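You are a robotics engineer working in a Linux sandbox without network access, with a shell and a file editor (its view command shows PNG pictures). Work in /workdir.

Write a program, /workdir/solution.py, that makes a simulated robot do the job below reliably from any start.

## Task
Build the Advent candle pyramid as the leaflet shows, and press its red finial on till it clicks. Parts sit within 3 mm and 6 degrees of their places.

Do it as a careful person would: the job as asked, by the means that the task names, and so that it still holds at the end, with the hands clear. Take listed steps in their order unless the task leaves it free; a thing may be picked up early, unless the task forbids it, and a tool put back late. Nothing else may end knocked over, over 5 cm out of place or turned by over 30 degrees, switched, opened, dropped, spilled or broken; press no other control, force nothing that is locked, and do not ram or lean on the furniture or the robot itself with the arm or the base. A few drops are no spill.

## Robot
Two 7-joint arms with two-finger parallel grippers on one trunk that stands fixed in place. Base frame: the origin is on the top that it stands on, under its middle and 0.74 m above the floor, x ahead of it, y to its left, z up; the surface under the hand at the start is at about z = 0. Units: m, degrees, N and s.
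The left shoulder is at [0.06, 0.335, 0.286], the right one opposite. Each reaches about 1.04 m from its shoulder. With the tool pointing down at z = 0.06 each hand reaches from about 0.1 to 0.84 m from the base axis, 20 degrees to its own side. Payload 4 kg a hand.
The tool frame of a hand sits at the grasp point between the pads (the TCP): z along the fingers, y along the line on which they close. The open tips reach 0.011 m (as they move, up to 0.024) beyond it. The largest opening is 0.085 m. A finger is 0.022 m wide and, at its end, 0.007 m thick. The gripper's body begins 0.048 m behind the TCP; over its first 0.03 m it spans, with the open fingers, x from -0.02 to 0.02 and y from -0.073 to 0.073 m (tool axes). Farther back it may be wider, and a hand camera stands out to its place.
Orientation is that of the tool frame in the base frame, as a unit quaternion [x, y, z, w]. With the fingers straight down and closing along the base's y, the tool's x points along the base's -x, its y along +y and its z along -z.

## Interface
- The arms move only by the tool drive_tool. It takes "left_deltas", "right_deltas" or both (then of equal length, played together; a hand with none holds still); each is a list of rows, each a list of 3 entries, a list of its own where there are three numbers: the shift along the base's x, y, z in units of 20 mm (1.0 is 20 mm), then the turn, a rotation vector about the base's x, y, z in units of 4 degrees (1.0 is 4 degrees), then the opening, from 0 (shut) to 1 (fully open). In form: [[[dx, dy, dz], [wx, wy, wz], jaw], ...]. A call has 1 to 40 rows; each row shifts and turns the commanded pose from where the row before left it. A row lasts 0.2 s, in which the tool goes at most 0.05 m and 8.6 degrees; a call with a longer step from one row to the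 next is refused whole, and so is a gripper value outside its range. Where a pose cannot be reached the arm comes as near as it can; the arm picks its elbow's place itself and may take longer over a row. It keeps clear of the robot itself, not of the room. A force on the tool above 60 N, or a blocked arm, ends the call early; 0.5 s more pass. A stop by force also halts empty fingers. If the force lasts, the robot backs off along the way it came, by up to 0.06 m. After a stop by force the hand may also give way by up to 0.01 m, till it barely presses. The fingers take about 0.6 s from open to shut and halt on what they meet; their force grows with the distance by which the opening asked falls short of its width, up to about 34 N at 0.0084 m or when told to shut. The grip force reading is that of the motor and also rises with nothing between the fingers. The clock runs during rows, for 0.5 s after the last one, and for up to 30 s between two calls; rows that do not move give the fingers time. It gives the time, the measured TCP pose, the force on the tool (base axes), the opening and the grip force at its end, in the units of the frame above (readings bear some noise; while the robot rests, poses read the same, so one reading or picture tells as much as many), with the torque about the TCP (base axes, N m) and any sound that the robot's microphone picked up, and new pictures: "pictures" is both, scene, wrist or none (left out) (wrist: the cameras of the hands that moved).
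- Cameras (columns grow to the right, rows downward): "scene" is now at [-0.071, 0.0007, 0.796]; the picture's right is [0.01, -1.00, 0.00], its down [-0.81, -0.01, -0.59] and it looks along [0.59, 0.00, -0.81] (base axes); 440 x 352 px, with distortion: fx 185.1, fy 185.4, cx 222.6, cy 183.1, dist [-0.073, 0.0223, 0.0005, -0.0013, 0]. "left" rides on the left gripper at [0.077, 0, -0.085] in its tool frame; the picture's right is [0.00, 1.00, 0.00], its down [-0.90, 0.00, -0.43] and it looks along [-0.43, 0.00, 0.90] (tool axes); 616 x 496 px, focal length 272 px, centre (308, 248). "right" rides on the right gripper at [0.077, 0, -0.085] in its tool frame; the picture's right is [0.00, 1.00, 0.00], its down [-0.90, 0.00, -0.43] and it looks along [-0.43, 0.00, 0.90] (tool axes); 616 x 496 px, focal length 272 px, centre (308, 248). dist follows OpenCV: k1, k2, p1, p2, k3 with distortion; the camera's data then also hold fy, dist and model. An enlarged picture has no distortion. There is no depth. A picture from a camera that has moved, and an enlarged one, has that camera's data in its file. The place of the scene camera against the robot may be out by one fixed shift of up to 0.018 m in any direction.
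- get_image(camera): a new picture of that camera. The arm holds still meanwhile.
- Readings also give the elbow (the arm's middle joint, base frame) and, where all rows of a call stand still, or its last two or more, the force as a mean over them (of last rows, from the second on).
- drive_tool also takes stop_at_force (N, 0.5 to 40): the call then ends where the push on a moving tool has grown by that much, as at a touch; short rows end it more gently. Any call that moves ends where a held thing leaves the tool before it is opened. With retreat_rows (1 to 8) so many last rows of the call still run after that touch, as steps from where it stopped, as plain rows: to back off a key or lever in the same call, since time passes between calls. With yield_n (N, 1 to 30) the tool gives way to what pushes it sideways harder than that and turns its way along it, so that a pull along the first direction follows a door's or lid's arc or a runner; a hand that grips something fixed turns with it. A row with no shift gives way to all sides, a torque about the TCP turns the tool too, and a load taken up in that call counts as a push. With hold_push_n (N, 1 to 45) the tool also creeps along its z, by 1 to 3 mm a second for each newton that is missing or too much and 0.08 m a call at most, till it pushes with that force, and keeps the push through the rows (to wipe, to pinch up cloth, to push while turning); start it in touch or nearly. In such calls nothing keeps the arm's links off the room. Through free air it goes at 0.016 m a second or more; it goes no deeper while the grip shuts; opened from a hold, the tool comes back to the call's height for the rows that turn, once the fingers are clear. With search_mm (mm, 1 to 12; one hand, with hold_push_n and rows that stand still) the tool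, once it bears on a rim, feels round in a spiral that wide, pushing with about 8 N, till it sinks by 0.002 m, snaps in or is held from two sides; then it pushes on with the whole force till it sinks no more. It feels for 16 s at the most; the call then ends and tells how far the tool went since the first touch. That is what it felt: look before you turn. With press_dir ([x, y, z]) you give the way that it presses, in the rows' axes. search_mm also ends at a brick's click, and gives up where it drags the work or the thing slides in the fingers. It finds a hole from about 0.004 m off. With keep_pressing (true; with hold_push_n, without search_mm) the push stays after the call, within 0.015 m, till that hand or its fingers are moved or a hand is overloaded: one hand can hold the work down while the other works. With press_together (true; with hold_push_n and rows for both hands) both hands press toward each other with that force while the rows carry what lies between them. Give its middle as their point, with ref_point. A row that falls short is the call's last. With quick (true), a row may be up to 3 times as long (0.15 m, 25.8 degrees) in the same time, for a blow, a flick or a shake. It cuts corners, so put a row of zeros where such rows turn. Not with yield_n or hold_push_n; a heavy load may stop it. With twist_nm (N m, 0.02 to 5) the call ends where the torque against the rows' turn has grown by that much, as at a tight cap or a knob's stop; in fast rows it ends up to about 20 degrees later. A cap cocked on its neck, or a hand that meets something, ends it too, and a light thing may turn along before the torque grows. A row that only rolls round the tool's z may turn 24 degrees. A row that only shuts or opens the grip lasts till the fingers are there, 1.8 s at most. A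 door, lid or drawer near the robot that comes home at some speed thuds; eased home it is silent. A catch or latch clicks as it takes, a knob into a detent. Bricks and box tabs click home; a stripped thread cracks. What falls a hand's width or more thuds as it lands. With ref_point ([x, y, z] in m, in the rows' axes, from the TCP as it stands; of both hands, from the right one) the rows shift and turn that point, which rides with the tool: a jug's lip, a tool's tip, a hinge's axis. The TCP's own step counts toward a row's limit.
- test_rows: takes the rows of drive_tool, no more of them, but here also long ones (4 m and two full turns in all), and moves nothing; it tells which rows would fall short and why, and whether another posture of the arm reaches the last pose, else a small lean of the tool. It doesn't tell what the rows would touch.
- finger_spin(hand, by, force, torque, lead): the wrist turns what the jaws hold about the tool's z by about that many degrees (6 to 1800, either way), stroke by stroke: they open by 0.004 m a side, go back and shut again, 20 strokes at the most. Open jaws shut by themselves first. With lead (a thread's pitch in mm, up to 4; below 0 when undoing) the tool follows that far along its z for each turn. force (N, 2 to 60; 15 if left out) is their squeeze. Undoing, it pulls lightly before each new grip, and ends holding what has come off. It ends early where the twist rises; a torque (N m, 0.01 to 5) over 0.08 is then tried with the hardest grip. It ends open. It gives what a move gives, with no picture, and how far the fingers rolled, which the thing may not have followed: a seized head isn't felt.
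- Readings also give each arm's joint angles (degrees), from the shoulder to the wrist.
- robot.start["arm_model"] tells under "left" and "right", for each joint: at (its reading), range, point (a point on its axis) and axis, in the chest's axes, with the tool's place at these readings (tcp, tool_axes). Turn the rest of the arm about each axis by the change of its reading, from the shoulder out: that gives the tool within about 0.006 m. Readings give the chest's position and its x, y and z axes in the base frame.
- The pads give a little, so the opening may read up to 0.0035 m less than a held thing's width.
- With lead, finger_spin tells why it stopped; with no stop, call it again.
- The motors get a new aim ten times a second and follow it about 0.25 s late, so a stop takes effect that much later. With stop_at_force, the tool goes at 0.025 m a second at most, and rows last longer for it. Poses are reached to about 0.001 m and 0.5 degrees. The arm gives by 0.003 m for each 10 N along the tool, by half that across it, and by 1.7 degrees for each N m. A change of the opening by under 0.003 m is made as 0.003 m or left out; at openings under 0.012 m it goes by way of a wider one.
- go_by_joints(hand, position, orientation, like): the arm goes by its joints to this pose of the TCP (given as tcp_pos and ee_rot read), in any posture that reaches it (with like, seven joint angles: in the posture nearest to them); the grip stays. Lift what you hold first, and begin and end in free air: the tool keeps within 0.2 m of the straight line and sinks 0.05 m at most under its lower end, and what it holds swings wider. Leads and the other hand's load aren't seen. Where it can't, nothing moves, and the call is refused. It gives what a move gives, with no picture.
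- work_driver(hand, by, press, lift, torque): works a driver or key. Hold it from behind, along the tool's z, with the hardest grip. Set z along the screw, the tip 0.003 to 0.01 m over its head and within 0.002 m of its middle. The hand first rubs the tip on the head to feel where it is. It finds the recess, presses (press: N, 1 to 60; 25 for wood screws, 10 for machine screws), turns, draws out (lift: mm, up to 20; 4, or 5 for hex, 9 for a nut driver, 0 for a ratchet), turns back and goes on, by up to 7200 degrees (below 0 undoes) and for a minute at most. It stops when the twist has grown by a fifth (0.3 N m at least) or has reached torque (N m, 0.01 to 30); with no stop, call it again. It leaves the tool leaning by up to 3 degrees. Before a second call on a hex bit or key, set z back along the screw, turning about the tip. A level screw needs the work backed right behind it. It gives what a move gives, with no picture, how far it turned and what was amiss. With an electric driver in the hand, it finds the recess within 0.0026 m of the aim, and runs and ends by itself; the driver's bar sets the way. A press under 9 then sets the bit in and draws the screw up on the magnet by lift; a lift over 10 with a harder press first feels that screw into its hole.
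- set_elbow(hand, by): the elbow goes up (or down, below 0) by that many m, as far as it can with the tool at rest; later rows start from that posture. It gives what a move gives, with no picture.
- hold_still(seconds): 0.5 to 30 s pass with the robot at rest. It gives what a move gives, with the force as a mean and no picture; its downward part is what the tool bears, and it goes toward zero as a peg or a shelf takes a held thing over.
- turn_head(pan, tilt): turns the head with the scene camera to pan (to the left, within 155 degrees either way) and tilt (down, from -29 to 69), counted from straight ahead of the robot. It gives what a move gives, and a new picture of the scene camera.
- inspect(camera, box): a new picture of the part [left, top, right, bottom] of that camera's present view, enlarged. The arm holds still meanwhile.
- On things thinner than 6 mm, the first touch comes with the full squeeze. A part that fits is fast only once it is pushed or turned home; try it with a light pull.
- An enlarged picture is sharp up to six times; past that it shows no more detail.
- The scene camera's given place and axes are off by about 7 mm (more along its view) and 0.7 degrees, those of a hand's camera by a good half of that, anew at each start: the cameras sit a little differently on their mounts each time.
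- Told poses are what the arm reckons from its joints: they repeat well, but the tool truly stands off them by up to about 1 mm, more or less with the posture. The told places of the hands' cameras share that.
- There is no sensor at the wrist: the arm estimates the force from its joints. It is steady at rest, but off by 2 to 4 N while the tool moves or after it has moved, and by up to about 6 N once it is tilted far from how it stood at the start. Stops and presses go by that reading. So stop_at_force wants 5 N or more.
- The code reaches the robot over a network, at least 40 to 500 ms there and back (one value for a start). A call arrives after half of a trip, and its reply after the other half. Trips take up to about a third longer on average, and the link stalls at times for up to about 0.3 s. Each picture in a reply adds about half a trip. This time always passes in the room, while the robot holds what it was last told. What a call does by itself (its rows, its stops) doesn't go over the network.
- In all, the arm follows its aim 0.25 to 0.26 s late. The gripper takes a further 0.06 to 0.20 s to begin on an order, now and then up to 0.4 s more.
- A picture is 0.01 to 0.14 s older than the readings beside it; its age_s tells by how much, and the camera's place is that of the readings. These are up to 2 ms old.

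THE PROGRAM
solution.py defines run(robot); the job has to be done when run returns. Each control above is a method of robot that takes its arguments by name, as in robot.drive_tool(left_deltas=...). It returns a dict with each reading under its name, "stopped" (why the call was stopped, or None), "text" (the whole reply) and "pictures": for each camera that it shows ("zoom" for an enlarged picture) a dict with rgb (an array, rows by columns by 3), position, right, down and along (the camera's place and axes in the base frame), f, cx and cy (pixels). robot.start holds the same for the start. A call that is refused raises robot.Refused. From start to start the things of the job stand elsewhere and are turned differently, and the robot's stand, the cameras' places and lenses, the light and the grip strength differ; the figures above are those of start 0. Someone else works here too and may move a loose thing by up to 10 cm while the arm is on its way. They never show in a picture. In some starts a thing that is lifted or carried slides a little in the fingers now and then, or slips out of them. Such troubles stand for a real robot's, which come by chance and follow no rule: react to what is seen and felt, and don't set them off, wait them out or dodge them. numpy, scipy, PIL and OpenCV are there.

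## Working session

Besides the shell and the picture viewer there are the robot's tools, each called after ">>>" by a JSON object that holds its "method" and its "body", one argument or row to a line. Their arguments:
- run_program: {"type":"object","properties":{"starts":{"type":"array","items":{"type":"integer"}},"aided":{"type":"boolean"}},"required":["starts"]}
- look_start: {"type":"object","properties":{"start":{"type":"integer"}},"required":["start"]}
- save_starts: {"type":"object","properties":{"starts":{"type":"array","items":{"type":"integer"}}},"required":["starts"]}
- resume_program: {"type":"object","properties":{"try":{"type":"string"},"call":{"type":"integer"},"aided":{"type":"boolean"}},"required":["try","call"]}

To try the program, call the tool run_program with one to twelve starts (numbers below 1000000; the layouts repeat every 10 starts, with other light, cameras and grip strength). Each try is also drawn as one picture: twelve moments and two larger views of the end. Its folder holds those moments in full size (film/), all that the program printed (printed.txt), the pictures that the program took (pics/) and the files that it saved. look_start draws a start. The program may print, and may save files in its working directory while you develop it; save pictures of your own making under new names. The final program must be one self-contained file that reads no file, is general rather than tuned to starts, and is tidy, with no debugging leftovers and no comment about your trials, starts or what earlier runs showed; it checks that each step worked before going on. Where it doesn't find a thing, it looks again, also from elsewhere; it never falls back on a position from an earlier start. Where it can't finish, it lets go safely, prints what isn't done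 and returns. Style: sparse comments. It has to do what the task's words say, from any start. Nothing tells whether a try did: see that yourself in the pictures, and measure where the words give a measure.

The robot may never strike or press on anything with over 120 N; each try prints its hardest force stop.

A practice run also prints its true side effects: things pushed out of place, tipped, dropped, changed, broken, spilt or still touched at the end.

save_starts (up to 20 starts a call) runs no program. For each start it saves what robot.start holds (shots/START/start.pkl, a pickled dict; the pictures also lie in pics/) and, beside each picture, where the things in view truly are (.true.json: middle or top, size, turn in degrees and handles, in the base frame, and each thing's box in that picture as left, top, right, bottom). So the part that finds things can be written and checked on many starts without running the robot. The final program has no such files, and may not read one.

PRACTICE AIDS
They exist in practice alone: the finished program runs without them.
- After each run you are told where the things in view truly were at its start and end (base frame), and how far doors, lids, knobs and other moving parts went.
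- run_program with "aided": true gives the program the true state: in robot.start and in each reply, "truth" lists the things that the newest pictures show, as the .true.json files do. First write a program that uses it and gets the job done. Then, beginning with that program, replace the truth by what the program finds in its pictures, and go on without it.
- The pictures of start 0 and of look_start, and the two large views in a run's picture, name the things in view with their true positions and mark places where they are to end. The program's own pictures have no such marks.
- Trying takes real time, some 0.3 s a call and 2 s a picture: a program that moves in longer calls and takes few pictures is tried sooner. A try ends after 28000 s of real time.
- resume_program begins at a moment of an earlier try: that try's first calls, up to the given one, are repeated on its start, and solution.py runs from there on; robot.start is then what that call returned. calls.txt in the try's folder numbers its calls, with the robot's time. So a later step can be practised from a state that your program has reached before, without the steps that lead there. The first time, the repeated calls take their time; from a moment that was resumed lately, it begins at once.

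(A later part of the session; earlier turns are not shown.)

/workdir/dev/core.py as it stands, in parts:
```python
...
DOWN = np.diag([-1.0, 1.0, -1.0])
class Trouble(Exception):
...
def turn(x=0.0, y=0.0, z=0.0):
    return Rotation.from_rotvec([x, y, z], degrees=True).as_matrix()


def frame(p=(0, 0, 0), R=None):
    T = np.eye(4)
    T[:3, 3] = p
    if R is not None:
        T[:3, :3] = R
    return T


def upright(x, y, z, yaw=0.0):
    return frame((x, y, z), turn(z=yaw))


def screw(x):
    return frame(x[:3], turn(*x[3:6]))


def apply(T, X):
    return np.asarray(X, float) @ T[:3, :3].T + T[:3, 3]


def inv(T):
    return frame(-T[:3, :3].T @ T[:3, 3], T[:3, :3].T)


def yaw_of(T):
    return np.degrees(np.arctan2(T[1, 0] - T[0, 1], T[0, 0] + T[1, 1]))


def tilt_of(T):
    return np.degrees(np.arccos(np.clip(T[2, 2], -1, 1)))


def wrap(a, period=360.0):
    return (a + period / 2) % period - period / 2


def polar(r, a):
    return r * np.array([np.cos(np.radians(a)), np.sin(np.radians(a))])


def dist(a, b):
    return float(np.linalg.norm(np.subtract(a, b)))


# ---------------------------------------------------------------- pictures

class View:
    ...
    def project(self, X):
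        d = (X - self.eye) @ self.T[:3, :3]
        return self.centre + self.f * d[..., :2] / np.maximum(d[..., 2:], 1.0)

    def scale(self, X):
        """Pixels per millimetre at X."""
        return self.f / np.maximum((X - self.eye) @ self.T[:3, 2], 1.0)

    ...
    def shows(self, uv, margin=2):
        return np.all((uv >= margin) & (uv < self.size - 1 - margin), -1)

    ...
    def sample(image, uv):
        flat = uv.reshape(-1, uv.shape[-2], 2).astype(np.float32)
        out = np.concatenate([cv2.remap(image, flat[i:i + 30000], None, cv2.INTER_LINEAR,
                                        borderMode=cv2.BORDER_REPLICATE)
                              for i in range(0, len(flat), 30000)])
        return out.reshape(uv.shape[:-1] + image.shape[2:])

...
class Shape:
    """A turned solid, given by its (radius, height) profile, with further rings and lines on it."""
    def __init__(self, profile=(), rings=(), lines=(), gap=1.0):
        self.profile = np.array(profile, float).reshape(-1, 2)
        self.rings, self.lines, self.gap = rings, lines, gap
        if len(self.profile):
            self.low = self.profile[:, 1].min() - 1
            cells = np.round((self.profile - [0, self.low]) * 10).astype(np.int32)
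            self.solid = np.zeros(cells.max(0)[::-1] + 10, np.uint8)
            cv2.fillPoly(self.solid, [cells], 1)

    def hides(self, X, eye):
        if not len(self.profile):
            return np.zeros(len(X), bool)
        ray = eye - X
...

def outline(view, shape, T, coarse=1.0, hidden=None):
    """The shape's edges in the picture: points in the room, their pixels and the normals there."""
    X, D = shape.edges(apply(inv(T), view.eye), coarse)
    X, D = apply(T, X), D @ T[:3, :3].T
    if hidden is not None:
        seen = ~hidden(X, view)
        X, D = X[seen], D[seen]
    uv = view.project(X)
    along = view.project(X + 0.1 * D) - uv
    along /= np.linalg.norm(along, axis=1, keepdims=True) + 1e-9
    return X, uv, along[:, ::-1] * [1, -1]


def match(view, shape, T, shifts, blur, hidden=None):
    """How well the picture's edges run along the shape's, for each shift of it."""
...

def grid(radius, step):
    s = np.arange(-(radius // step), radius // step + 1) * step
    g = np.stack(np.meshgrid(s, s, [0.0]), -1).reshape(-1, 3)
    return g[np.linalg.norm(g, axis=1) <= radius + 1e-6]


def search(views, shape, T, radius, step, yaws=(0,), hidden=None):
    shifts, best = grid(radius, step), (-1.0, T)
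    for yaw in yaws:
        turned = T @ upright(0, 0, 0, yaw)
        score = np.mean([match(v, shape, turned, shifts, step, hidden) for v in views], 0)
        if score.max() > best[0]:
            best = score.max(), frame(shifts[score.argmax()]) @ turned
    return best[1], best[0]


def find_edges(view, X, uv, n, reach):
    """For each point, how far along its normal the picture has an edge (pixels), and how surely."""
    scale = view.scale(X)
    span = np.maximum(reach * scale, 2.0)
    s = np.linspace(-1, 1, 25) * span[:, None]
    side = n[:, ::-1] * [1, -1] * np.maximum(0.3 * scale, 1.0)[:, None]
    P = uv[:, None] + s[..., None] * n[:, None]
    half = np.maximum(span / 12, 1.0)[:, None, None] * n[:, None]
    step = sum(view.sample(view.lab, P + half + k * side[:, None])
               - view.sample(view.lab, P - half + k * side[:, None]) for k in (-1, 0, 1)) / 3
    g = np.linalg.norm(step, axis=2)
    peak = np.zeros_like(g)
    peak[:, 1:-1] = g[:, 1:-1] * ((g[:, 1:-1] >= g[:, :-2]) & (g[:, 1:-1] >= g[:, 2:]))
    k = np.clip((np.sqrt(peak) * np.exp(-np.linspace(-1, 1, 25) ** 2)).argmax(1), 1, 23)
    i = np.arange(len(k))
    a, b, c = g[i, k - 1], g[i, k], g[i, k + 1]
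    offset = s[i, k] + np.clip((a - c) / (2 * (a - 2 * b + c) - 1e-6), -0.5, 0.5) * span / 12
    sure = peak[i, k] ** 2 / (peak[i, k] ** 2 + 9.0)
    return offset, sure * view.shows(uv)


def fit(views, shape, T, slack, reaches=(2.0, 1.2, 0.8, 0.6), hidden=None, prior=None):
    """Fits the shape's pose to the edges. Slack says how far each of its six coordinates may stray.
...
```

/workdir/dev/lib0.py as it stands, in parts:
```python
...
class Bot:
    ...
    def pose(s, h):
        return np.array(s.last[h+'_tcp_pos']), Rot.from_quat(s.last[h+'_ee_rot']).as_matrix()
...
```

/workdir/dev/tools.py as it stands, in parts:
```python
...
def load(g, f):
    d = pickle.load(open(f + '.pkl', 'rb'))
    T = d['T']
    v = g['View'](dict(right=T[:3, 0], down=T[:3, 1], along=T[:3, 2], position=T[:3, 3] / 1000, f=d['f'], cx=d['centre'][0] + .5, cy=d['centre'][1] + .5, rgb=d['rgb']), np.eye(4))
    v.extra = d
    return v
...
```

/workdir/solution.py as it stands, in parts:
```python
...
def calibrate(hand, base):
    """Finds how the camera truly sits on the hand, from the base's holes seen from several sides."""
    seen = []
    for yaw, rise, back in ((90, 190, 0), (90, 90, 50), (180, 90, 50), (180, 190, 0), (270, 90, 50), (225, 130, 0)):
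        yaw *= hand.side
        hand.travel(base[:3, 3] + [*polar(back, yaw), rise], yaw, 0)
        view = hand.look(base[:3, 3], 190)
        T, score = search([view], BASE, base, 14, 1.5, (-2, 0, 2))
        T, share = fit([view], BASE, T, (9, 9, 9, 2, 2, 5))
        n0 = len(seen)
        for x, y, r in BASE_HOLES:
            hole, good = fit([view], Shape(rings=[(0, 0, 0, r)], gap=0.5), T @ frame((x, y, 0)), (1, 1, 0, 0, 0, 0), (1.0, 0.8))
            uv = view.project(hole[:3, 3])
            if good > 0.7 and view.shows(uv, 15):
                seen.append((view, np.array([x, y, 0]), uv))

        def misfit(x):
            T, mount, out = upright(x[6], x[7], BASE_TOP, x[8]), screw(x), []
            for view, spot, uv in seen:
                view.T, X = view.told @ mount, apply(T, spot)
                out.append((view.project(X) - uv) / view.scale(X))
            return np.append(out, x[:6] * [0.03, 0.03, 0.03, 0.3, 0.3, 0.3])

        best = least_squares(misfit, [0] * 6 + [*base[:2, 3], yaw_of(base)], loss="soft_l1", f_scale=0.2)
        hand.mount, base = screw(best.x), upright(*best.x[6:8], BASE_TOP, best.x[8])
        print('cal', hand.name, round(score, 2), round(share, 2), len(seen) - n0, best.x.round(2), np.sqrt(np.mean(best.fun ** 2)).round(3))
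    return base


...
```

View /workdir/v/sv.png

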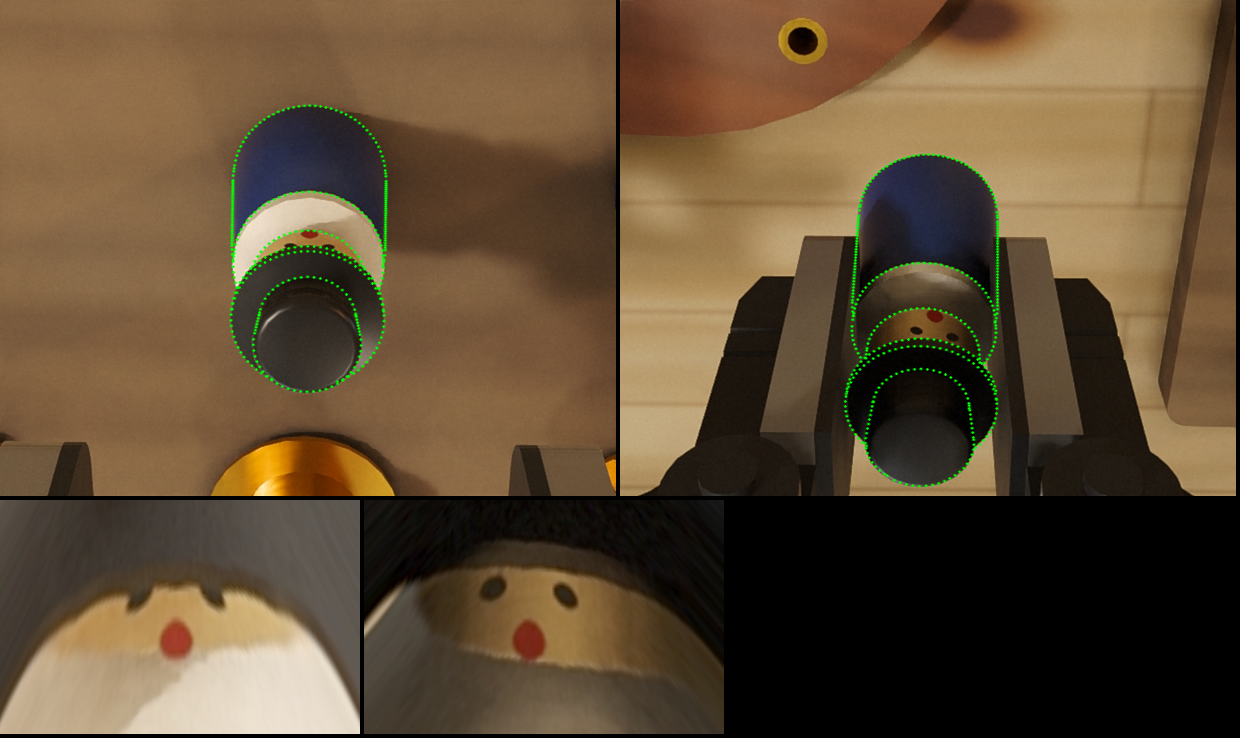

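```bash
cd /workdir && python3 - <<'E'
s=open('dev/core.py').read()
a=s.index('def grid(radius'); b=s.index('def find_edges')
s=s[:a]+'''def grid(radius, step):
    s = np.arange(-(radius // step), radius // step + 1) * step
    g = np.stack(np.meshgrid(s, s, [0.0]), -1).reshape(-1, 3)
    return g[np.linalg.norm(g, axis=1) <= radius + 1e-6]


def spun(T, yaws):
    return [T @ upright(0, 0, 0, yaw) for yaw in yaws]


def search(views, shape, poses, shifts, blur, hidden=None):
    best = poses[0], -1.0
    for T in poses:
        score = np.mean([match(v, shape, T, shifts, blur, hidden) for v in views], 0)
        if score.max() > best[1]:
            best = frame(shifts[score.argmax()]) @ T, float(score.max())
    return best


'''+s[b:]
s=s.replace('''            cv2.fillPoly(self.solid, [cells], 1)
''','''            cv2.fillPoly(self.solid, [cells], 1)
        self.cloud = np.array([p for a, b in zip(self.profile, self.profile[1:]) for r, z in between(a, b, 6)
                               for p in circle(r, int(r) + 1, z)]
                              + [p for a, b in lines for p in between(a, b, 6)])
''')
s=s.replace('''# ---------------------------------------------------------------- pictures
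''','''def between(a, b, step):
    return np.linspace(a, b, int(dist(a, b) / step) + 2)


def circle(r, count, z, start=0.0):
    return [(*polar(r, start + 360 * k / count), z) for k in range(count)]


# ---------------------------------------------------------------- pictures
''')
s=s.replace('''def outline(view''','''class Group:
    """Several shapes, each at its pose."""

    def __init__(self, members):
        self.members = members

    def edges(self, eye, coarse=1.0):
        points, tangents = [], []
        for i, (shape, T) in enumerate(self.members):
            X, D = shape.edges(apply(inv(T), eye), coarse)
            X, D = apply(T, X), D @ T[:3, :3].T
            for other, U in self.members[:i] + self.members[i + 1:]:
                seen = ~other.hides(apply(inv(U), X), apply(inv(U), eye))
                X, D = X[seen], D[seen]
            points.append(X)
            tangents.append(D)
        return np.concatenate(points), np.concatenate(tangents)


def outline(view''')
open('dev/core.py','w').write(s)
E
cat > dev/shapes.py <<'E'


# ---------------------------------------------------------------- the kit

def spokes(corners, count):
    return [(turn(z=360 * k / count) @ a, turn(z=360 * k / count) @ b)
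            for k in range(count) for a, b in zip(corners, corners[1:])]


def axis(*heights):
    return [(0, 0, z) for z in heights]


def hole(r):
    return Shape(rings=[(0, 0, 0, r)], gap=0.5)


# Ranges of hue and of chroma.
RED, BROWN, BRASS = ((10, 52), (22, 150)), ((20, 70), (9, 60)), ((50, 105), (20, 150))
PALE, DARK = ((58, 110), (15, 70)), ((-180, 180), (0, 24))


@dataclass(eq=False)
class Kind:
    """A kind of part. Its origin is where it bears on its seat."""
    name: str
    count: int
    shape: Shape
    paint: tuple
    spots: list            # points at which it shows that paint
    tip: float             # where the fingertips go
    width: float           # the opening when it is held there
    depth: float           # how far it travels in or on its seat
    stock: float = 15.0    # its height while it waits on its tray
    period: float = 0.0    # its symmetry, if it is not round
    aside: tuple = (0, 0)  # where the hand must have the seat to see it past the part

    @property
    def radius(self):
        return np.hypot(*self.shape.cloud[:, :2].T).max()

    @property
    def height(self):
        return self.shape.cloud[:, 2].max()


HOLDER = Kind("holder", 4, Shape(
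    [(0, -11), (2.9, -11), (3.9, -9), (3.9, 0), (6, 0), (14.5, 2), (14.5, 3.3), (9, 2.5), (9, 17), (9.9, 18.6),
     (8.3, 18.6), (7.6, 17), (7.6, 3), (0, 3)], gap=0.7),
    BRASS, circle(12, 6, 3) + circle(9, 4, 18), tip=5, width=20.5, depth=11)
TURNTABLE = Kind("turntable", 1, Shape(
    [(0, -11), (3.1, -11), (3.1, 0), (12, 0), (12, 2), (47, 2), (47, 9.6), (9, 9.6), (9, 31.6), (3.4, 31.6), (3.4, 20), (0, 20)],
    rings=[(*p, 3.5) for p in circle(32, 3, 9.6)]),
    PALE, circle(41, 8, 9.6), tip=14, width=18, depth=11, period=120, aside=(65, 0))
SINGER = Kind("singer", 3, Shape(
    [(0, -6.5), (2, -6.5), (3, -4.5), (3, 0), (10.4, 0), (10.4, 2), (9.4, 23.5), (7.5, 26.7), (9, 26.7), (9, 28.5), (4, 30.5),
     (6.8, 33), (6.8, 41), (8.5, 41), (8.5, 42.3), (5.4, 42.3), (5.8, 48), (5, 49), (0, 49)], gap=0.7),
    DARK, axis(2, 6, 10, 46), tip=24.5, width=18, depth=6.5, period=360)
CANDLE = Kind("candle", 4, Shape(
    [(0, 0), (5.8, 0), (7, 3), (7, 62), (3, 68), (0.5, 68), (0.5, 75), (0, 75)], gap=0.8),
    RED, axis(16, 26, 36, 46, 56), tip=35, width=14, depth=16, stock=4)
PILLAR = Kind("pillar", 4, Shape(
    [(0, -11), (3, -11), (4, -9), (4, 0), (8, 0), (8, 12), (5.2, 16), (7, 21), (5.7, 26), (7.4, 62), (5.6, 95), (7.1, 99),
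     (5.2, 104.5), (7.6, 109), (7.6, 121), (3.9, 121), (3.9, 129.5), (2.8, 131.6), (0, 131.6)]),
    PALE, axis(6, 30, 55, 80, 100, 115), tip=95, width=15.6, depth=11)
SHAFT = Kind("shaft", 1, Shape(
    [(0, -12), (2, -12), (3, -10), (3, 0), (6.4, 0), (6.4, 5), (4.5, 11), (4.5, 51), (6.8, 56), (6.8, 78.5), (4, 85), (3.5, 85),
     (3.5, 113), (2, 113), (2, 147), (0.8, 150), (0, 150)]),
    PALE, axis(3, 20, 40, 60, 72), tip=87, width=7.1, depth=12)
CROSS = Kind("cross", 1, Shape(
    rings=[(0, 0, 10, 4.6)] + [(*p, 4.8) for p in circle(68, 4, 10)],
    lines=spokes([(19, -8.1, 10), (73.4, -10.7, 10), (78.6, -4.8, 10), (78.6, 4.8, 10), (73.4, 10.7, 10), (19, 8.1, 10)], 4), gap=1.5),
    BROWN, circle(30, 4, 10) + circle(52, 4, 10), tip=0, width=43, depth=60, stock=26.3, period=90, aside=(70, 0))
FAN = Kind("fan", 1, Shape(
    [(0, 0), (12.7, 0), (12.7, 12), (8.8, 15), (8.8, 28.5), (7.3, 30), (0, 30)],
    lines=spokes([(14, -2.9, 10.7), (77.5, -13.2, 5.8), (83, 0, 12.1), (77.5, 13.2, 18.4), (14, 2.9, 13.5)], 10), gap=1.5),
    PALE, circle(60, 10, 12), tip=17, width=17.9, depth=37, period=36, aside=(70, 85))
FINIAL = Kind("finial", 1, Shape(
    [(0, 0), (6, 0), (8.3, 4.5), (8.3, 14), (2.9, 20), (0.8, 30), (0, 30)], gap=0.6),
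    RED, axis(4, 8, 12, 16), tip=2.5, width=16.8, depth=7)
KINDS = [FAN, CROSS, TURNTABLE, PILLAR, SHAFT, CANDLE, SINGER, HOLDER, FINIAL]

BASE_TOP = 20.0
BASE_HOLES = [(0, 0, 0, 3.5)] + [(*p, 4.3) for p in circle(68, 4, 0) + circle(80, 4, 0, 45)]
BASE, BASE_RIM = Shape(rings=BASE_HOLES, gap=0.8), Shape(rings=[(0, 0, 0, 99.5)], gap=2)

# What is seen of the seats that are not plain holes, each with its origin at the seat.
CUP = Shape(HOLDER.shape.profile[4:] - [0, 3], gap=0.6)
HUB = Shape([(0, -22), (9, -22), (9, 0), (3.4, 0), (3.4, -11), (0, -11)], gap=0.6)
TENON = Shape([(0, -12), (7.6, -12), (7.6, 0), (3.9, 0), (3.9, 8.5), (2.8, 10.6), (0, 10.6)], gap=0.6)
TENONS = Group([(TENON, frame(p)) for p in circle(68, 4, 0)])
SPINDLE = Shape([(0, -12), (3.5, -12), (3.5, 0), (2, 0), (2, 34), (0.8, 37), (0, 37)], gap=0.5)
CAP = Shape([(0, -15), (8.8, -15), (8.8, -1.5), (7.3, 0), (2, 0), (2, 4), (0.8, 7), (0, 7)], gap=0.5)


@dataclass(eq=False)
class Part:
    kind: Kind
    T: np.ndarray
    seated: bool = False

    def at(self, z):
        return apply(self.T, (0, 0, z))


def painted(views, kind, T, shifts):
    """For each shift, whether a part there would have its colour."""
    X = apply(T, kind.spots) + shifts[:, None]
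    pixels = [v.project(X) for v in views]
    _, a, b = np.median(np.concatenate([v.sample(v.lab, uv) for v, uv in zip(views, pixels)], 1), 1).T
    (h0, h1), (c0, c1) = kind.paint
    hue, chroma = np.degrees(np.arctan2(b, a)), np.hypot(a, b)
    shown = np.all([v.shows(uv).mean(1) > 0.5 for v, uv in zip(views, pixels)], 0)
    return shown & (h0 <= hue) & (hue <= h1) & (c0 <= chroma) & (chroma <= c1)


def sweep(views, kind, corner, far_corner):
    """Places in an area where a part of this kind may stand, the likeliest first."""
    step = 4 if kind.radius > 40 else 2
    s = np.arange(0, 48, step) - 24.0
    tile = np.stack(np.meshgrid(s, s, [0.0]), -1).reshape(-1, 3)
    yaws = np.arange(0, kind.period, 4) if kind in (CROSS, FAN) else [0]
    found = []
    for x in np.arange(corner[0] + 24, far_corner[0], 48):
        for y in np.arange(corner[1] + 24, far_corner[1], 48):
            for T in spun(upright(x, y, kind.stock), yaws):
                shifts = tile[painted(views, kind, T, tile)]
                if len(shifts):
                    found.append(search(views, kind.shape, [T], shifts, step))
    return sorted(found, key=lambda f: -f[1])


def facing(view, T):
    """A singer's pose with its x toward the red mouth, or None if the face is turned away."""
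    eye = apply(inv(T), view.eye)
    bearing = np.degrees(np.arctan2(eye[1], eye[0]))
    angles = bearing + np.arange(-70, 71)
    X = np.array([[(*polar(6.8, a), z) for a in angles] for z in np.arange(32, 36, 0.3)])
    _, a, b = view.sample(view.lab, view.project(apply(T, X))).T
    red = np.maximum(a - 0.5 * np.abs(b) - 4, 0).sum(1)
    if red.max() < 12:
        return None
    red *= np.abs(angles - angles[red.argmax()]) < 12
    return T @ upright(0, 0, 0, np.average(angles, weights=red))
E
cat > dev/hand.py <<'E'


# ---------------------------------------------------------------- hands

def reach(gap):
    """How far the fingertips stand out beyond the TCP."""
    return np.interp(gap, (16, 35, 60, 85), (24.3, 23, 19, 11))


def hand_boxes(gap):
    """The hand as boxes (low corner, high corner) in the tool frame."""
    g, t = gap / 2, reach(gap)
    fingers = np.array([[(-11, g, t - 40), (11, g + 14, t)], [(-20, g, t - 75), (20, g + 38, t - 39)]])
    body = [[(-20, -73, -95), (20, 73, -48)], [(-58, -40, -300), (40, 40, -78)],
            [(40, -21, -135), (100, 21, -82)], [(40, -35, -300), (85, 35, -125)]]
    return np.concatenate([fingers, np.sort(fingers * [1, -1, 1], 1), body])


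def clearance(boxes, T, cloud):
    X = apply(inv(T), cloud)[:, None]
    return np.linalg.norm(np.maximum(np.maximum(boxes[:, 0] - X, X - boxes[:, 1]), 0), axis=2).min(initial=100)


def tool(p, yaw):
    return frame(p, turn(z=yaw) @ DOWN)


class Hand:
    def __init__(self, robot, name):
        self.robot, self.name = robot, name
        self.side = 1 if name == "left" else -1
        self.jaw, self.yaw, self.mount = 1.0, 0.0, np.eye(4)
        self.part = self.grip = None
        self.read(robot.start)
        self.aim = self.T.copy()
        self.picture = robot.start["pictures"][name]
        self.lens = inv(self.T) @ View(self.picture, self.mount).told

    def read(self, reply):
        get = lambda key: np.array(reply[f"{self.name}_{key}"])
        self.T = frame(1000 * get("tcp_pos"), Rotation.from_quat(get("ee_rot")).as_matrix())
        self.yaw += wrap(yaw_of(self.T @ frame(R=DOWN)) - self.yaw)
        self.force, self.gap = get("contact_force"), 1000 * float(get("finger_gap"))
        self.reply = reply

    @property
    def p(self):
        return self.T[:3, 3].copy()

    def can_turn_to(self, yaw):
        return -15 <= self.side * yaw <= 280

    def drive(self, rows, **options):
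        for i in range(0, len(rows), 40):
            part = rows[i:i + 40]
            self.read(self.robot.drive_tool(**{self.name + "_deltas": part}, **options))
            for shift, spin, _ in part:
                self.aim = frame(self.aim[:3, 3] + 20 * np.array(shift), turn(*4 * np.array(spin)) @ self.aim[:3, :3])
            off = Rotation.from_matrix(self.T[:3, :3] @ self.aim[:3, :3].T).as_rotvec(degrees=True)
            astray = self.reply["stopped"] or "hold_push_n" in options or dist(self.p, self.aim[:3, 3]) > 4
            k = 1.0 if astray else 0.3
            self.aim = frame(self.aim[:3, 3] + k * (self.p - self.aim[:3, 3]), turn(*k * off) @ self.aim[:3, :3])
            if self.reply["stopped"]:
                break
        if self.part and self.gap < self.part.kind.width - 3:
            raise Trouble(f"the {self.part.kind.name} slipped out")
        return self.reply["stopped"]

    def go(self, *poses, step=40.0, rest=1, **options):
        rows, at = [], self.aim
        for T in poses:
            shift = T[:3, 3] - at[:3, 3]
            spin = Rotation.from_matrix(T[:3, :3] @ at[:3, :3].T).as_rotvec(degrees=True)
            n = int(np.ceil(max(np.linalg.norm(shift) / step, np.linalg.norm(spin) / 8, 1e-3)))
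            rows += [[(shift / n / 20).tolist(), (spin / n / 4).tolist(), self.jaw]] * n
            at = T
        return self.drive(rows + [[[0, 0, 0], [0, 0, 0], self.jaw]] * rest, **options)

    def shift(self, by, **options):
        return self.go(frame(by) @ self.aim, **options)

    def open_to(self, gap, rest=1):
        self.jaw = float(np.clip(gap / 85, 0, 1))
        return self.drive([[[0, 0, 0], [0, 0, 0], self.jaw]] * (1 + rest))

    def boxes(self, gap=None):
        boxes = hand_boxes(max(self.gap, 85 * self.jaw) if gap is None else gap)
        if self.part:
            X = apply(self.grip, self.part.kind.shape.cloud)
            boxes = np.concatenate([boxes, [[X.min(0), X.max(0)]]])
        return boxes

    def hidden(self, X, view):
        """Which points the fingers hide from the hand's camera."""
        to_tool = self.lens @ self.mount @ inv(view.T)
        eye = apply(to_tool, view.eye)
        t = (hand_boxes(self.gap + 1)[:5, :, None] - eye) / (apply(to_tool, X) - eye + 1e-9)
        return (t.min(1).max(2) < np.minimum(t.max(1).min(2), 1)).any(0)

    def look(self, at=None, width=None):
        """A picture, enlarged so as to show about this width round a point."""
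        picture = self.picture
        if at is not None:
            d = apply(inv(self.T @ self.lens @ self.mount), at)
            size = np.array(picture["rgb"].shape[1::-1])
            half = np.clip(width * picture["f"] / d[2] / size[1], 1 / 6, 1) * size / 2
            mid = np.clip([picture["cx"], picture["cy"]] + picture["f"] * d[:2] / d[2], half, size - half)
            box = [int(round(x)) for x in (*(mid - half), *(mid + half))]
            if half[0] < 0.45 * size[0]:
                return View(self.robot.inspect(camera=self.name, box=box)["pictures"]["zoom"], self.mount)
        return View(self.robot.get_image(camera=self.name)["pictures"][self.name], self.mount)
E
cat > dev/job.py <<'E'


# ---------------------------------------------------------------- the job

class Job:
    def __init__(self, robot):
        self.hands = [Hand(robot, "left"), Hand(robot, "right")]
        self.active, self.base, self.parts = None, None, []

    # ------------------------------------------------------------ moving about

    def cloud(self, without=()):
        return np.concatenate([np.zeros((0, 3))] + [apply(p.T, p.kind.shape.cloud) for p in self.parts if p not in without])

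    def travel(self, hand, goal, yaw):
        """Rises till the way is clear, crosses over while turning, and comes down."""
        start, boxes, cloud = hand.aim, hand.boxes(), self.cloud([hand.part])
        n = int(max(dist(start[:2, 3], goal[:2, 3]) / 20, abs(yaw - hand.yaw) / 15)) + 1
        way = [tool(start[:3, 3] + (goal - start)[:3, 3] * k / n, hand.yaw + (yaw - hand.yaw) * k / n) for k in range(n + 1)]
        floor = BASE_TOP + 15 + boxes[:, 1, 2].max()
        low = lambda T, z: frame((*T[:2, 3], max(z, T[2, 3])), T[:3, :3])
        z = next((z for z in np.arange(floor, 400, 10) if all(clearance(boxes, low(T, z), cloud) > 14 for T in way)), 400)
        hand.yaw = yaw
        stopped = hand.go(*[low(T, z) for T in way], goal)
        if stopped or dist(hand.p, goal[:3, 3]) > 4:
            raise Trouble(f"the {hand.name} hand did not get there: {stopped}")

    def move(self, hand, p, yaw):
        self.travel(hand, tool(p, yaw), yaw)

    def use(self, hand):
        for other in self.hands:
            if other is not hand and self.active is not hand:
                self.move(other, (450, 400 * other.side, 300), 120 * other.side)
        self.active = hand
        return hand

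    def best_yaw(self, hand, yaws, pose, gap, without):
        boxes, cloud = hand_boxes(gap), self.cloud(without)
        yaws = [y for y in yaws if hand.can_turn_to(y)]
        if not yaws:
            raise Trouble("the wrist cannot turn that far")
        return max(yaws, key=lambda y: min(clearance(boxes, pose(y), cloud), 14) - abs(y - 180 * hand.side) / 40)

    # ------------------------------------------------------------ finding things

    def find_base(self, hand, view):
        T, rim = search([view], BASE_RIM, [upright(480, 0, BASE_TOP)], grid(260, 4), 4)
        T, holes = search([view], BASE, spun(T, range(-45, 45, 3)), grid(8, 2), 2)
        return T if rim > 0.45 and holes > 0.3 else None

    def calibrate(self, hand):
        """Finds how the camera truly sits on the hand, from the base's holes seen from several sides."""
        seen = []

        def misfit(x):
            T, mount, out = upright(x[6], x[7], BASE_TOP, x[8]), screw(x), []
            for view, spot, uv in seen:
                view.T, X = view.told @ mount, apply(T, spot)
                out.append((view.project(X) - uv) / view.scale(X))
            return np.append(out, x[:6] * [0.03, 0.03, 0.03, 0.3, 0.3, 0.3])

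        for yaw, rise, back, aside in ((45, 190, 0, 0), (90, 110, 50, 0), (135, 170, 30, -60), (180, 90, 50, 0),
                                       (180, 190, 0, 60), (260, 100, 50, 0), (225, 150, 0, 0)):
            yaw *= hand.side
            self.move(hand, self.base[:3, 3] + [*(polar(back, yaw) + polar(aside, yaw + 90)), rise], yaw)
            view = hand.look(self.base[:3, 3], 190)
            T, score = search([view], BASE, spun(self.base, (-2, 0, 2)), grid(16, 1.5), 1.5, hand.hidden)
            T, share = fit([view], BASE, T, (9, 9, 9, 2, 2, 5), hidden=hand.hidden)
            n0 = len(seen)
            for *spot, r in BASE_HOLES:
                U, good = fit([view], hole(r), T @ frame(spot), (1, 1, 0, 0, 0, 0), (1.0, 0.8), hand.hidden)
                uv = view.project(U[:3, 3])
                if good > 0.65 and view.shows(uv, 15):
                    seen.append((view, spot, uv))
            best = least_squares(misfit, [0] * 6 + [*self.base[:2, 3], yaw_of(self.base)], loss="soft_l1", f_scale=0.2)
            hand.mount, self.base = screw(best.x), upright(*best.x[6:8], BASE_TOP, best.x[8])
            print('cal', hand.name, round(score, 2), round(share, 2), len(seen) - n0, best.x.round(2), np.sqrt(np.mean(best.fun ** 2)).round(3))

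    def survey(self, hand):
        s, views = hand.side, []
        for x, y, yaw in ((490, 400, 180), (500, 200, 20)):
            self.move(hand, (x, s * y, 300), s * yaw)
            views.append(hand.look())
        corner, far_corner = (290, min(110 * s, 540 * s)), (680, max(110 * s, 540 * s))
        for kind in KINDS:
            for T, score in sweep(views, kind, corner, far_corner):
                free = all(dist(T[:2, 3], p.T[:2, 3]) > max(kind.radius, p.kind.radius) + 5 for p in self.parts)
                if score > 0.42 and free and sum(p.kind is kind for p in self.parts) < kind.count:
                    self.parts.append(Part(kind, T))
                    print('found', kind.name, T[:2, 3], round(yaw_of(T)), round(score, 2))

    def measure(self, hand, part, radius=7):
        """Looks at a standing part from where the hand is, and corrects its pose."""
        kind = part.kind
        view = hand.look(part.at(kind.height / 2), 2 * kind.radius + 0.45 * kind.height + 2 * radius + 8)
        yaws = {TURNTABLE: range(-60, 60, 3), CROSS: range(-6, 7), FAN: range(-6, 7)}.get(kind, [0])
        T, score = search([view], kind.shape, spun(part.T, yaws), grid(radius, 1), 1, hand.hidden)
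        T, share = fit([view], kind.shape, T, (3, 3, 0.3, 0.5, 0.5, 3 if len(yaws) > 1 else 0), hidden=hand.hidden)
        print(' measure', kind.name, T[:3, 3], 'moved', T[:3, 3] - part.T[:3, 3], 'tilt %.1f yaw %.1f score %.2f share %.2f' % (tilt_of(T), yaw_of(T), score, share))
        keep(view, kind.name + '_measure', pose=T, tool=hand.T, gap=hand.gap)
        if score < 0.25:
            raise Trouble(f"the {kind.name} is not where it was")
        part.T = T
        return view

    def check_grip(self, hand):
        """Looks at the held part and corrects its pose in the fingers."""
        kind = hand.part.kind
        view = hand.look(apply(hand.T @ hand.grip, (0, 0, kind.height / 2)), 2 * kind.radius + 0.55 * kind.height + 16)
        view.T = hand.lens @ hand.mount
        spins = range(-14, 15, 2) if kind in (TURNTABLE, CROSS, FAN) else [0]
        G, score = search([view], kind.shape, spun(hand.grip, spins), np.zeros((1, 3)), 1, hand.hidden)
        G, share = fit([view], kind.shape, G, (1, 0.3, 1, 0.5, 2, 3 if len(spins) > 1 else 0), hidden=hand.hidden)
        if kind is SINGER:
            face = facing(view, G)
            G = G if face is None else face
        d = G @ inv(hand.grip)
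        print(' grip', G[:3, 3], 'moved', G[:3, 3] - hand.grip[:3, 3], Rotation.from_matrix(d[:3, :3]).as_rotvec(degrees=True), 'score %.2f share %.2f gap %.1f' % (score, share, hand.gap))
        keep(view, kind.name + '_grip', pose=G, before=hand.grip, gap=hand.gap)
        hand.grip = G

    # ------------------------------------------------------------ handling parts

    def pick(self, hand, part, goal):
        kind, opening = part.kind, part.kind.width + 14
        grasp = lambda yaw: tool(part.at(kind.tip + reach(kind.width)), yaw)
        hover = lambda yaw: frame((0, 0, max(kind.height - kind.tip + 15, 45))) @ grasp(yaw)
        if kind is CROSS:
            yaws = yaw_of(part.T) + np.arange(-315, 360, 90)
        else:
            yaws = np.arange(-270, 271, 15)
        yaw = self.best_yaw(hand, yaws, grasp, opening, [part])
        hand.jaw = opening / 85
        self.travel(hand, hover(yaw), yaw)
        view = self.measure(hand, part)
        if kind is SINGER:
            face = facing(view, part.T)
            if face is None:
                raise Trouble("no face")
            part.T = face
            change = yaw_of(goal) - yaw_of(face)
            yaws = [y for y in np.arange(-270, 271, 10) if abs(wrap(y + 180 - yaw_of(face))) <= 45
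                    and any(hand.can_turn_to(y + change + k - 10) and hand.can_turn_to(y + change + k + 10) for k in (-360, 0, 360))]
            yaw = self.best_yaw(hand, yaws, grasp, opening, [part])
        elif kind is CROSS:
            yaw += wrap(yaw_of(part.T) + 45 - yaw, 90)
        hand.go(hover(yaw), frame((0, 0, 12)) @ grasp(yaw), step=20, rest=0)
        if hand.go(grasp(yaw), step=5, stop_at_force=10):
            raise Trouble(f"the fingers met something beside the {kind.name}")
        hand.open_to(0, rest=2)
        print(' closed yaw %.0f gap %.1f' % (yaw, hand.gap), hand.force, 'off', hand.p - grasp(yaw)[:3, 3])
        if abs(hand.gap - kind.width) > 5:
            raise Trouble(f"the fingers did not close on the {kind.name}")
        hand.part, hand.grip = part, inv(hand.T) @ part.T
        hand.shift((0, 0, 30), step=8, rest=0)
        self.check_grip(hand)

    def place(self, hand, goal, mark, lift=50):
        part, kind = hand.part, hand.part.kind
        offset = yaw_of(goal @ inv(hand.grip) @ frame(R=DOWN))
        yaws = offset + np.arange(-360, 361, kind.period or 15)
        seated = lambda yaw: goal @ upright(0, 0, 0, yaw - offset) @ inv(hand.grip)
        yaw = self.best_yaw(hand, yaws, seated, kind.width + 10, [part])
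        above = frame((0, 0, max(lift, kind.depth + 20))) @ seated(yaw)
        self.travel(hand, above @ frame((-kind.aside[0], kind.aside[1] * hand.side, 0)), yaw)

        view = hand.look(goal[:3, 3], 190 if kind is CROSS else 50)
        T, score = search([view], mark, spun(goal, range(-3, 4) if kind is CROSS else [0]), grid(6, 0.7), 0.7, hand.hidden)
        T, share = fit([view], mark, T, (3, 3, 0.1, 0, 0, 3 if kind is CROSS else 0), hidden=hand.hidden)
        print(' seat yaw %.0f' % yaw, T[:3, 3], 'moved', T[:3, 3] - goal[:3, 3], 'score %.2f share %.2f' % (score, share))
        keep(view, kind.name + '_seat', pose=T, tool=hand.T, gap=hand.gap, grip=hand.grip)
        if score < 0.25:
            raise Trouble(f"the seat of the {kind.name} is not where it was")
        goal = T
        if any(kind.aside):
            hand.go(above)
        self.check_grip(hand)
        if kind.period:
            spin = yaw_of(goal @ inv(hand.grip) @ frame(R=DOWN))
            yaw += wrap(spin - yaw, kind.period)
        offset = yaw_of(goal @ inv(hand.grip) @ frame(R=DOWN))

        hand.go(frame((0, 0, kind.depth + 4)) @ seated(yaw), step=10)
        off = goal[:3, 3] - apply(hand.T @ hand.grip, (0, 0, 0))
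        stopped = hand.go(frame((*off[:2], -2)) @ hand.aim, frame(off - [0, 0, 0.5]) @ hand.aim, step=2, stop_at_force=6)
        left = apply(hand.T @ hand.grip, (0, 0, 0)) - goal[:3, 3]
        print(' insert off', off, 'left', left, hand.force, bool(stopped))
        if kind is FINIAL:
            for force in (15, 25, 35, 45):
                hand.drive([[[0, 0, 0], [0, 0, 0], 0.0]] * 10, hold_push_n=force)
                left = apply(hand.T @ hand.grip, (0, 0, 0)) - goal[:3, 3]
                print(' press', force, left, hand.force, hand.reply['text'][:300], {k: v for k, v in hand.reply.items() if 'sound' in k})
                if 'click' in hand.reply['text']:
                    break
        if left[2] > 2.5:
            keep(hand.look(), kind.name + '_stuck')
            raise Trouble(f"the {kind.name} did not go in")
        part.T, part.seated = goal @ upright(0, 0, 0, yaw - offset), True
        hand.part = None
        hand.open_to(kind.width + 12, rest=2)
        hand.shift((0, 0, max(kind.height - kind.tip + 15, 45)), step=12)
        self.measure(hand, part, 3)

    def put(self, kind, goal, mark):
        part = min((p for p in self.parts if p.kind is kind and not p.seated), key=lambda p: dist(p.T[:2, 3], goal[:2, 3]))
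        print(kind.name, 't', self.hands[0].reply['time'], self.hands[1].reply['time'])
        hand = self.use(self.hands[0] if part.T[1, 3] > self.base[1, 3] else self.hands[1])
        self.pick(hand, part, goal)
        self.place(hand, goal, mark)
        return part

    def build(self):
        for hand in self.hands:
            if self.base is None:
                self.base = self.find_base(hand, View(hand.picture, hand.mount))
        for hand in self.hands:
            self.use(hand)
            self.calibrate(hand)
            self.survey(hand)
        on_base = lambda r, a, z=0: self.base @ upright(*polar(r, a), z)
        level = lambda part, r, a, z: upright(*apply(part.T, (*polar(r, a), z)), yaw_of(part.T) + a)
        holders = [self.put(HOLDER, on_base(80, a), hole(4.3)) for a in (45, 135, -45, -135)]
        turntable = self.put(TURNTABLE, on_base(0, 0), hole(3.5))
        for a in (0, 120, 240):
            self.put(SINGER, level(turntable, 32, a, 9.6), hole(3.5))
        for holder in holders[::-1]:
            self.put(CANDLE, level(holder, 0, 0, 3), CUP)
        for a in (90, 0, 180, -90):
            self.put(PILLAR, on_base(68, a), hole(4.3))
        shaft = self.put(SHAFT, level(turntable, 0, 0, 31.6), HUB)
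        self.put(CROSS, on_base(0, 0, 121), TENONS)
        fan = self.put(FAN, on_base(0, 0, 144.6) @ upright(0, 0, 0, 90), SPINDLE)
        self.put(FINIAL, level(fan, 0, 0, 30), CAP)
        self.move(self.active, (450, 300 * self.active.side, 320), 180 * self.active.side)


def run(robot):
    job = Job(spy(robot))
    try:
        job.build()
    except Trouble as trouble:
        print("Not done:", trouble)
        keep(job.active.look(), 'end')
E
cat > dev/hooks.py <<'E'


import pickle, builtins, time as _time
np.set_printoptions(precision=2, suppress=True, linewidth=200)
_n = [0]
def print(*a):
    with open('log.txt', 'a') as f:
        builtins.print(*a, file=f)
    if str(a[0]).startswith(('Not done', 'Done')): builtins.print(*a)
def keep(view, name, **extra):
    name = '%03d_%s' % (_n[0], name)
    ok, png = cv2.imencode('.png', view.rgb.astype('u1'))
    pickle.dump(dict(png=png, T=view.T, told=view.told, f=view.f, centre=view.centre, **extra), open(name + '.pkl', 'wb'))
class spy:
    def __init__(self, robot): self.robot = robot; self.start = robot.start; self.Refused = robot.Refused
    def __getattr__(self, name):
        def call(**kw):
            r = getattr(self.robot, name)(**kw)
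            _n[0] += 1
            odd = [l for l in r['text'].split('\n') if not l.startswith(('time', 'left_', 'right_', 'chest', 'head')) and l.strip()]
            if name not in ('inspect', 'get_image') and (r.get('stopped') or odd):
                print('   [%d %s] %s' % (_n[0], name, ' / '.join(l[:170] for l in odd)))
            return r
        return call
E
python3 - <<'E'
s=open('/workdir/dev/tools.py').read()
s=s.replace("    T = d['T']\n","    T = d['T']\n    if 'png' in d: d['rgb'] = cv2.imdecode(d.pop('png'), 1)\n").replace("open(f + '.pkl', 'rb')","open(f if f.endswith('.pkl') else f + '.pkl', 'rb')")
open('/workdir/dev/tools.py','w').write(s)
E
cat > build.sh <<'E'
cd /workdir && cat dev/core.py dev/shapes.py dev/hand.py dev/hooks.py dev/job.py > solution.py && python3 -c "import solution"
E
sh build.sh; df -h /workdir | tail -1
```

```text
/dev/vda        252G  1.9G   80G   3% /
```

>>> {"method": "run_program", "body": {
  "starts": [1],
  "aided": true
}}

```text
start 1: the program ran to its end; ended at 144 s after 67 calls; force stops 0; side effects: pyramid holder is still touched; picture: runs/014_start1/film.png
truly, at the start (base frame, m): pyramid base middle [0.556, -0.053, 0.01], turned 96.0 degrees; pyramid turntable middle [0.445, -0.336, 0.026], turned 90.0 degrees; carol singer middle [0.59, -0.388, 0.037], turned 90.0 degrees; carol singer middle [0.59, -0.336, 0.037], turned 90.0 degrees; carol singer middle [0.59, -0.284, 0.037], turned 90.0 degrees; turned pillar middle [0.355, -0.388, 0.076], turned 90.0 degrees; brass candle holder middle [0.535, -0.388, 0.02], turned 90.0 degrees; turned pillar middle [0.355, -0.336, 0.076], turned 90.0 degrees; brass candle holder middle [0.535, -0.336, 0.02], turned 90.0 degrees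; turned pillar middle [0.355, -0.284, 0.076], turned 90.0 degrees; brass candle holder middle [0.535, -0.284, 0.02], turned 90.0 degrees; turned pillar middle [0.355, -0.232, 0.076], turned 90.0 degrees; brass candle holder middle [0.535, -0.232, 0.02], turned 90.0 degrees; pyramid shaft middle [0.445, -0.232, 0.085], turned 90.0 degrees; red pyramid candle middle [0.353, 0.199, 0.038], turned 93.0 degrees; red pyramid candle middle [0.408, 0.202, 0.038], turned 93.0 degrees
truly, at the end (base frame, m): pyramid base middle [0.557, -0.053, 0.01], turned 96.0 degrees; pyramid turntable middle [0.445, -0.336, 0.026], turned 90.0 degrees; carol singer middle [0.59, -0.388, 0.037], turned 90.0 degrees; carol singer middle [0.59, -0.336, 0.037], turned 90.0 degrees; carol singer middle [0.59, -0.284, 0.037], turned 90.0 degrees; turned pillar middle [0.355, -0.388, 0.076], turned 90.0 degrees; turned pillar middle [0.355, -0.336, 0.076], turned 90.0 degrees; brass candle holder middle [0.496, -0.003, 0.034], turned 141.0 degrees; turned pillar middle [0.355, -0.284, 0.076], turned 90.0 degrees; brass candle holder middle [0.607, 0.009, 0.024], turned 141.0 degrees; turned pillar middle [0.355, -0.232, 0.076], turned 90.0 degrees; brass candle holder middle [0.535, -0.232, 0.02], turned 90.0 degrees; pyramid shaft middle [0.445, -0.232, 0.085], turned 90.0 degrees; red pyramid candle middle [0.353, 0.199, 0.038], turned 93.0 degrees; red pyramid candle middle [0.408, 0.202, 0.038], turned 93.0 degrees; red pyramid candle middle [0.528, 0.413, 0.038], turned 93.0 degrees
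Not done: the holder did not go in
```

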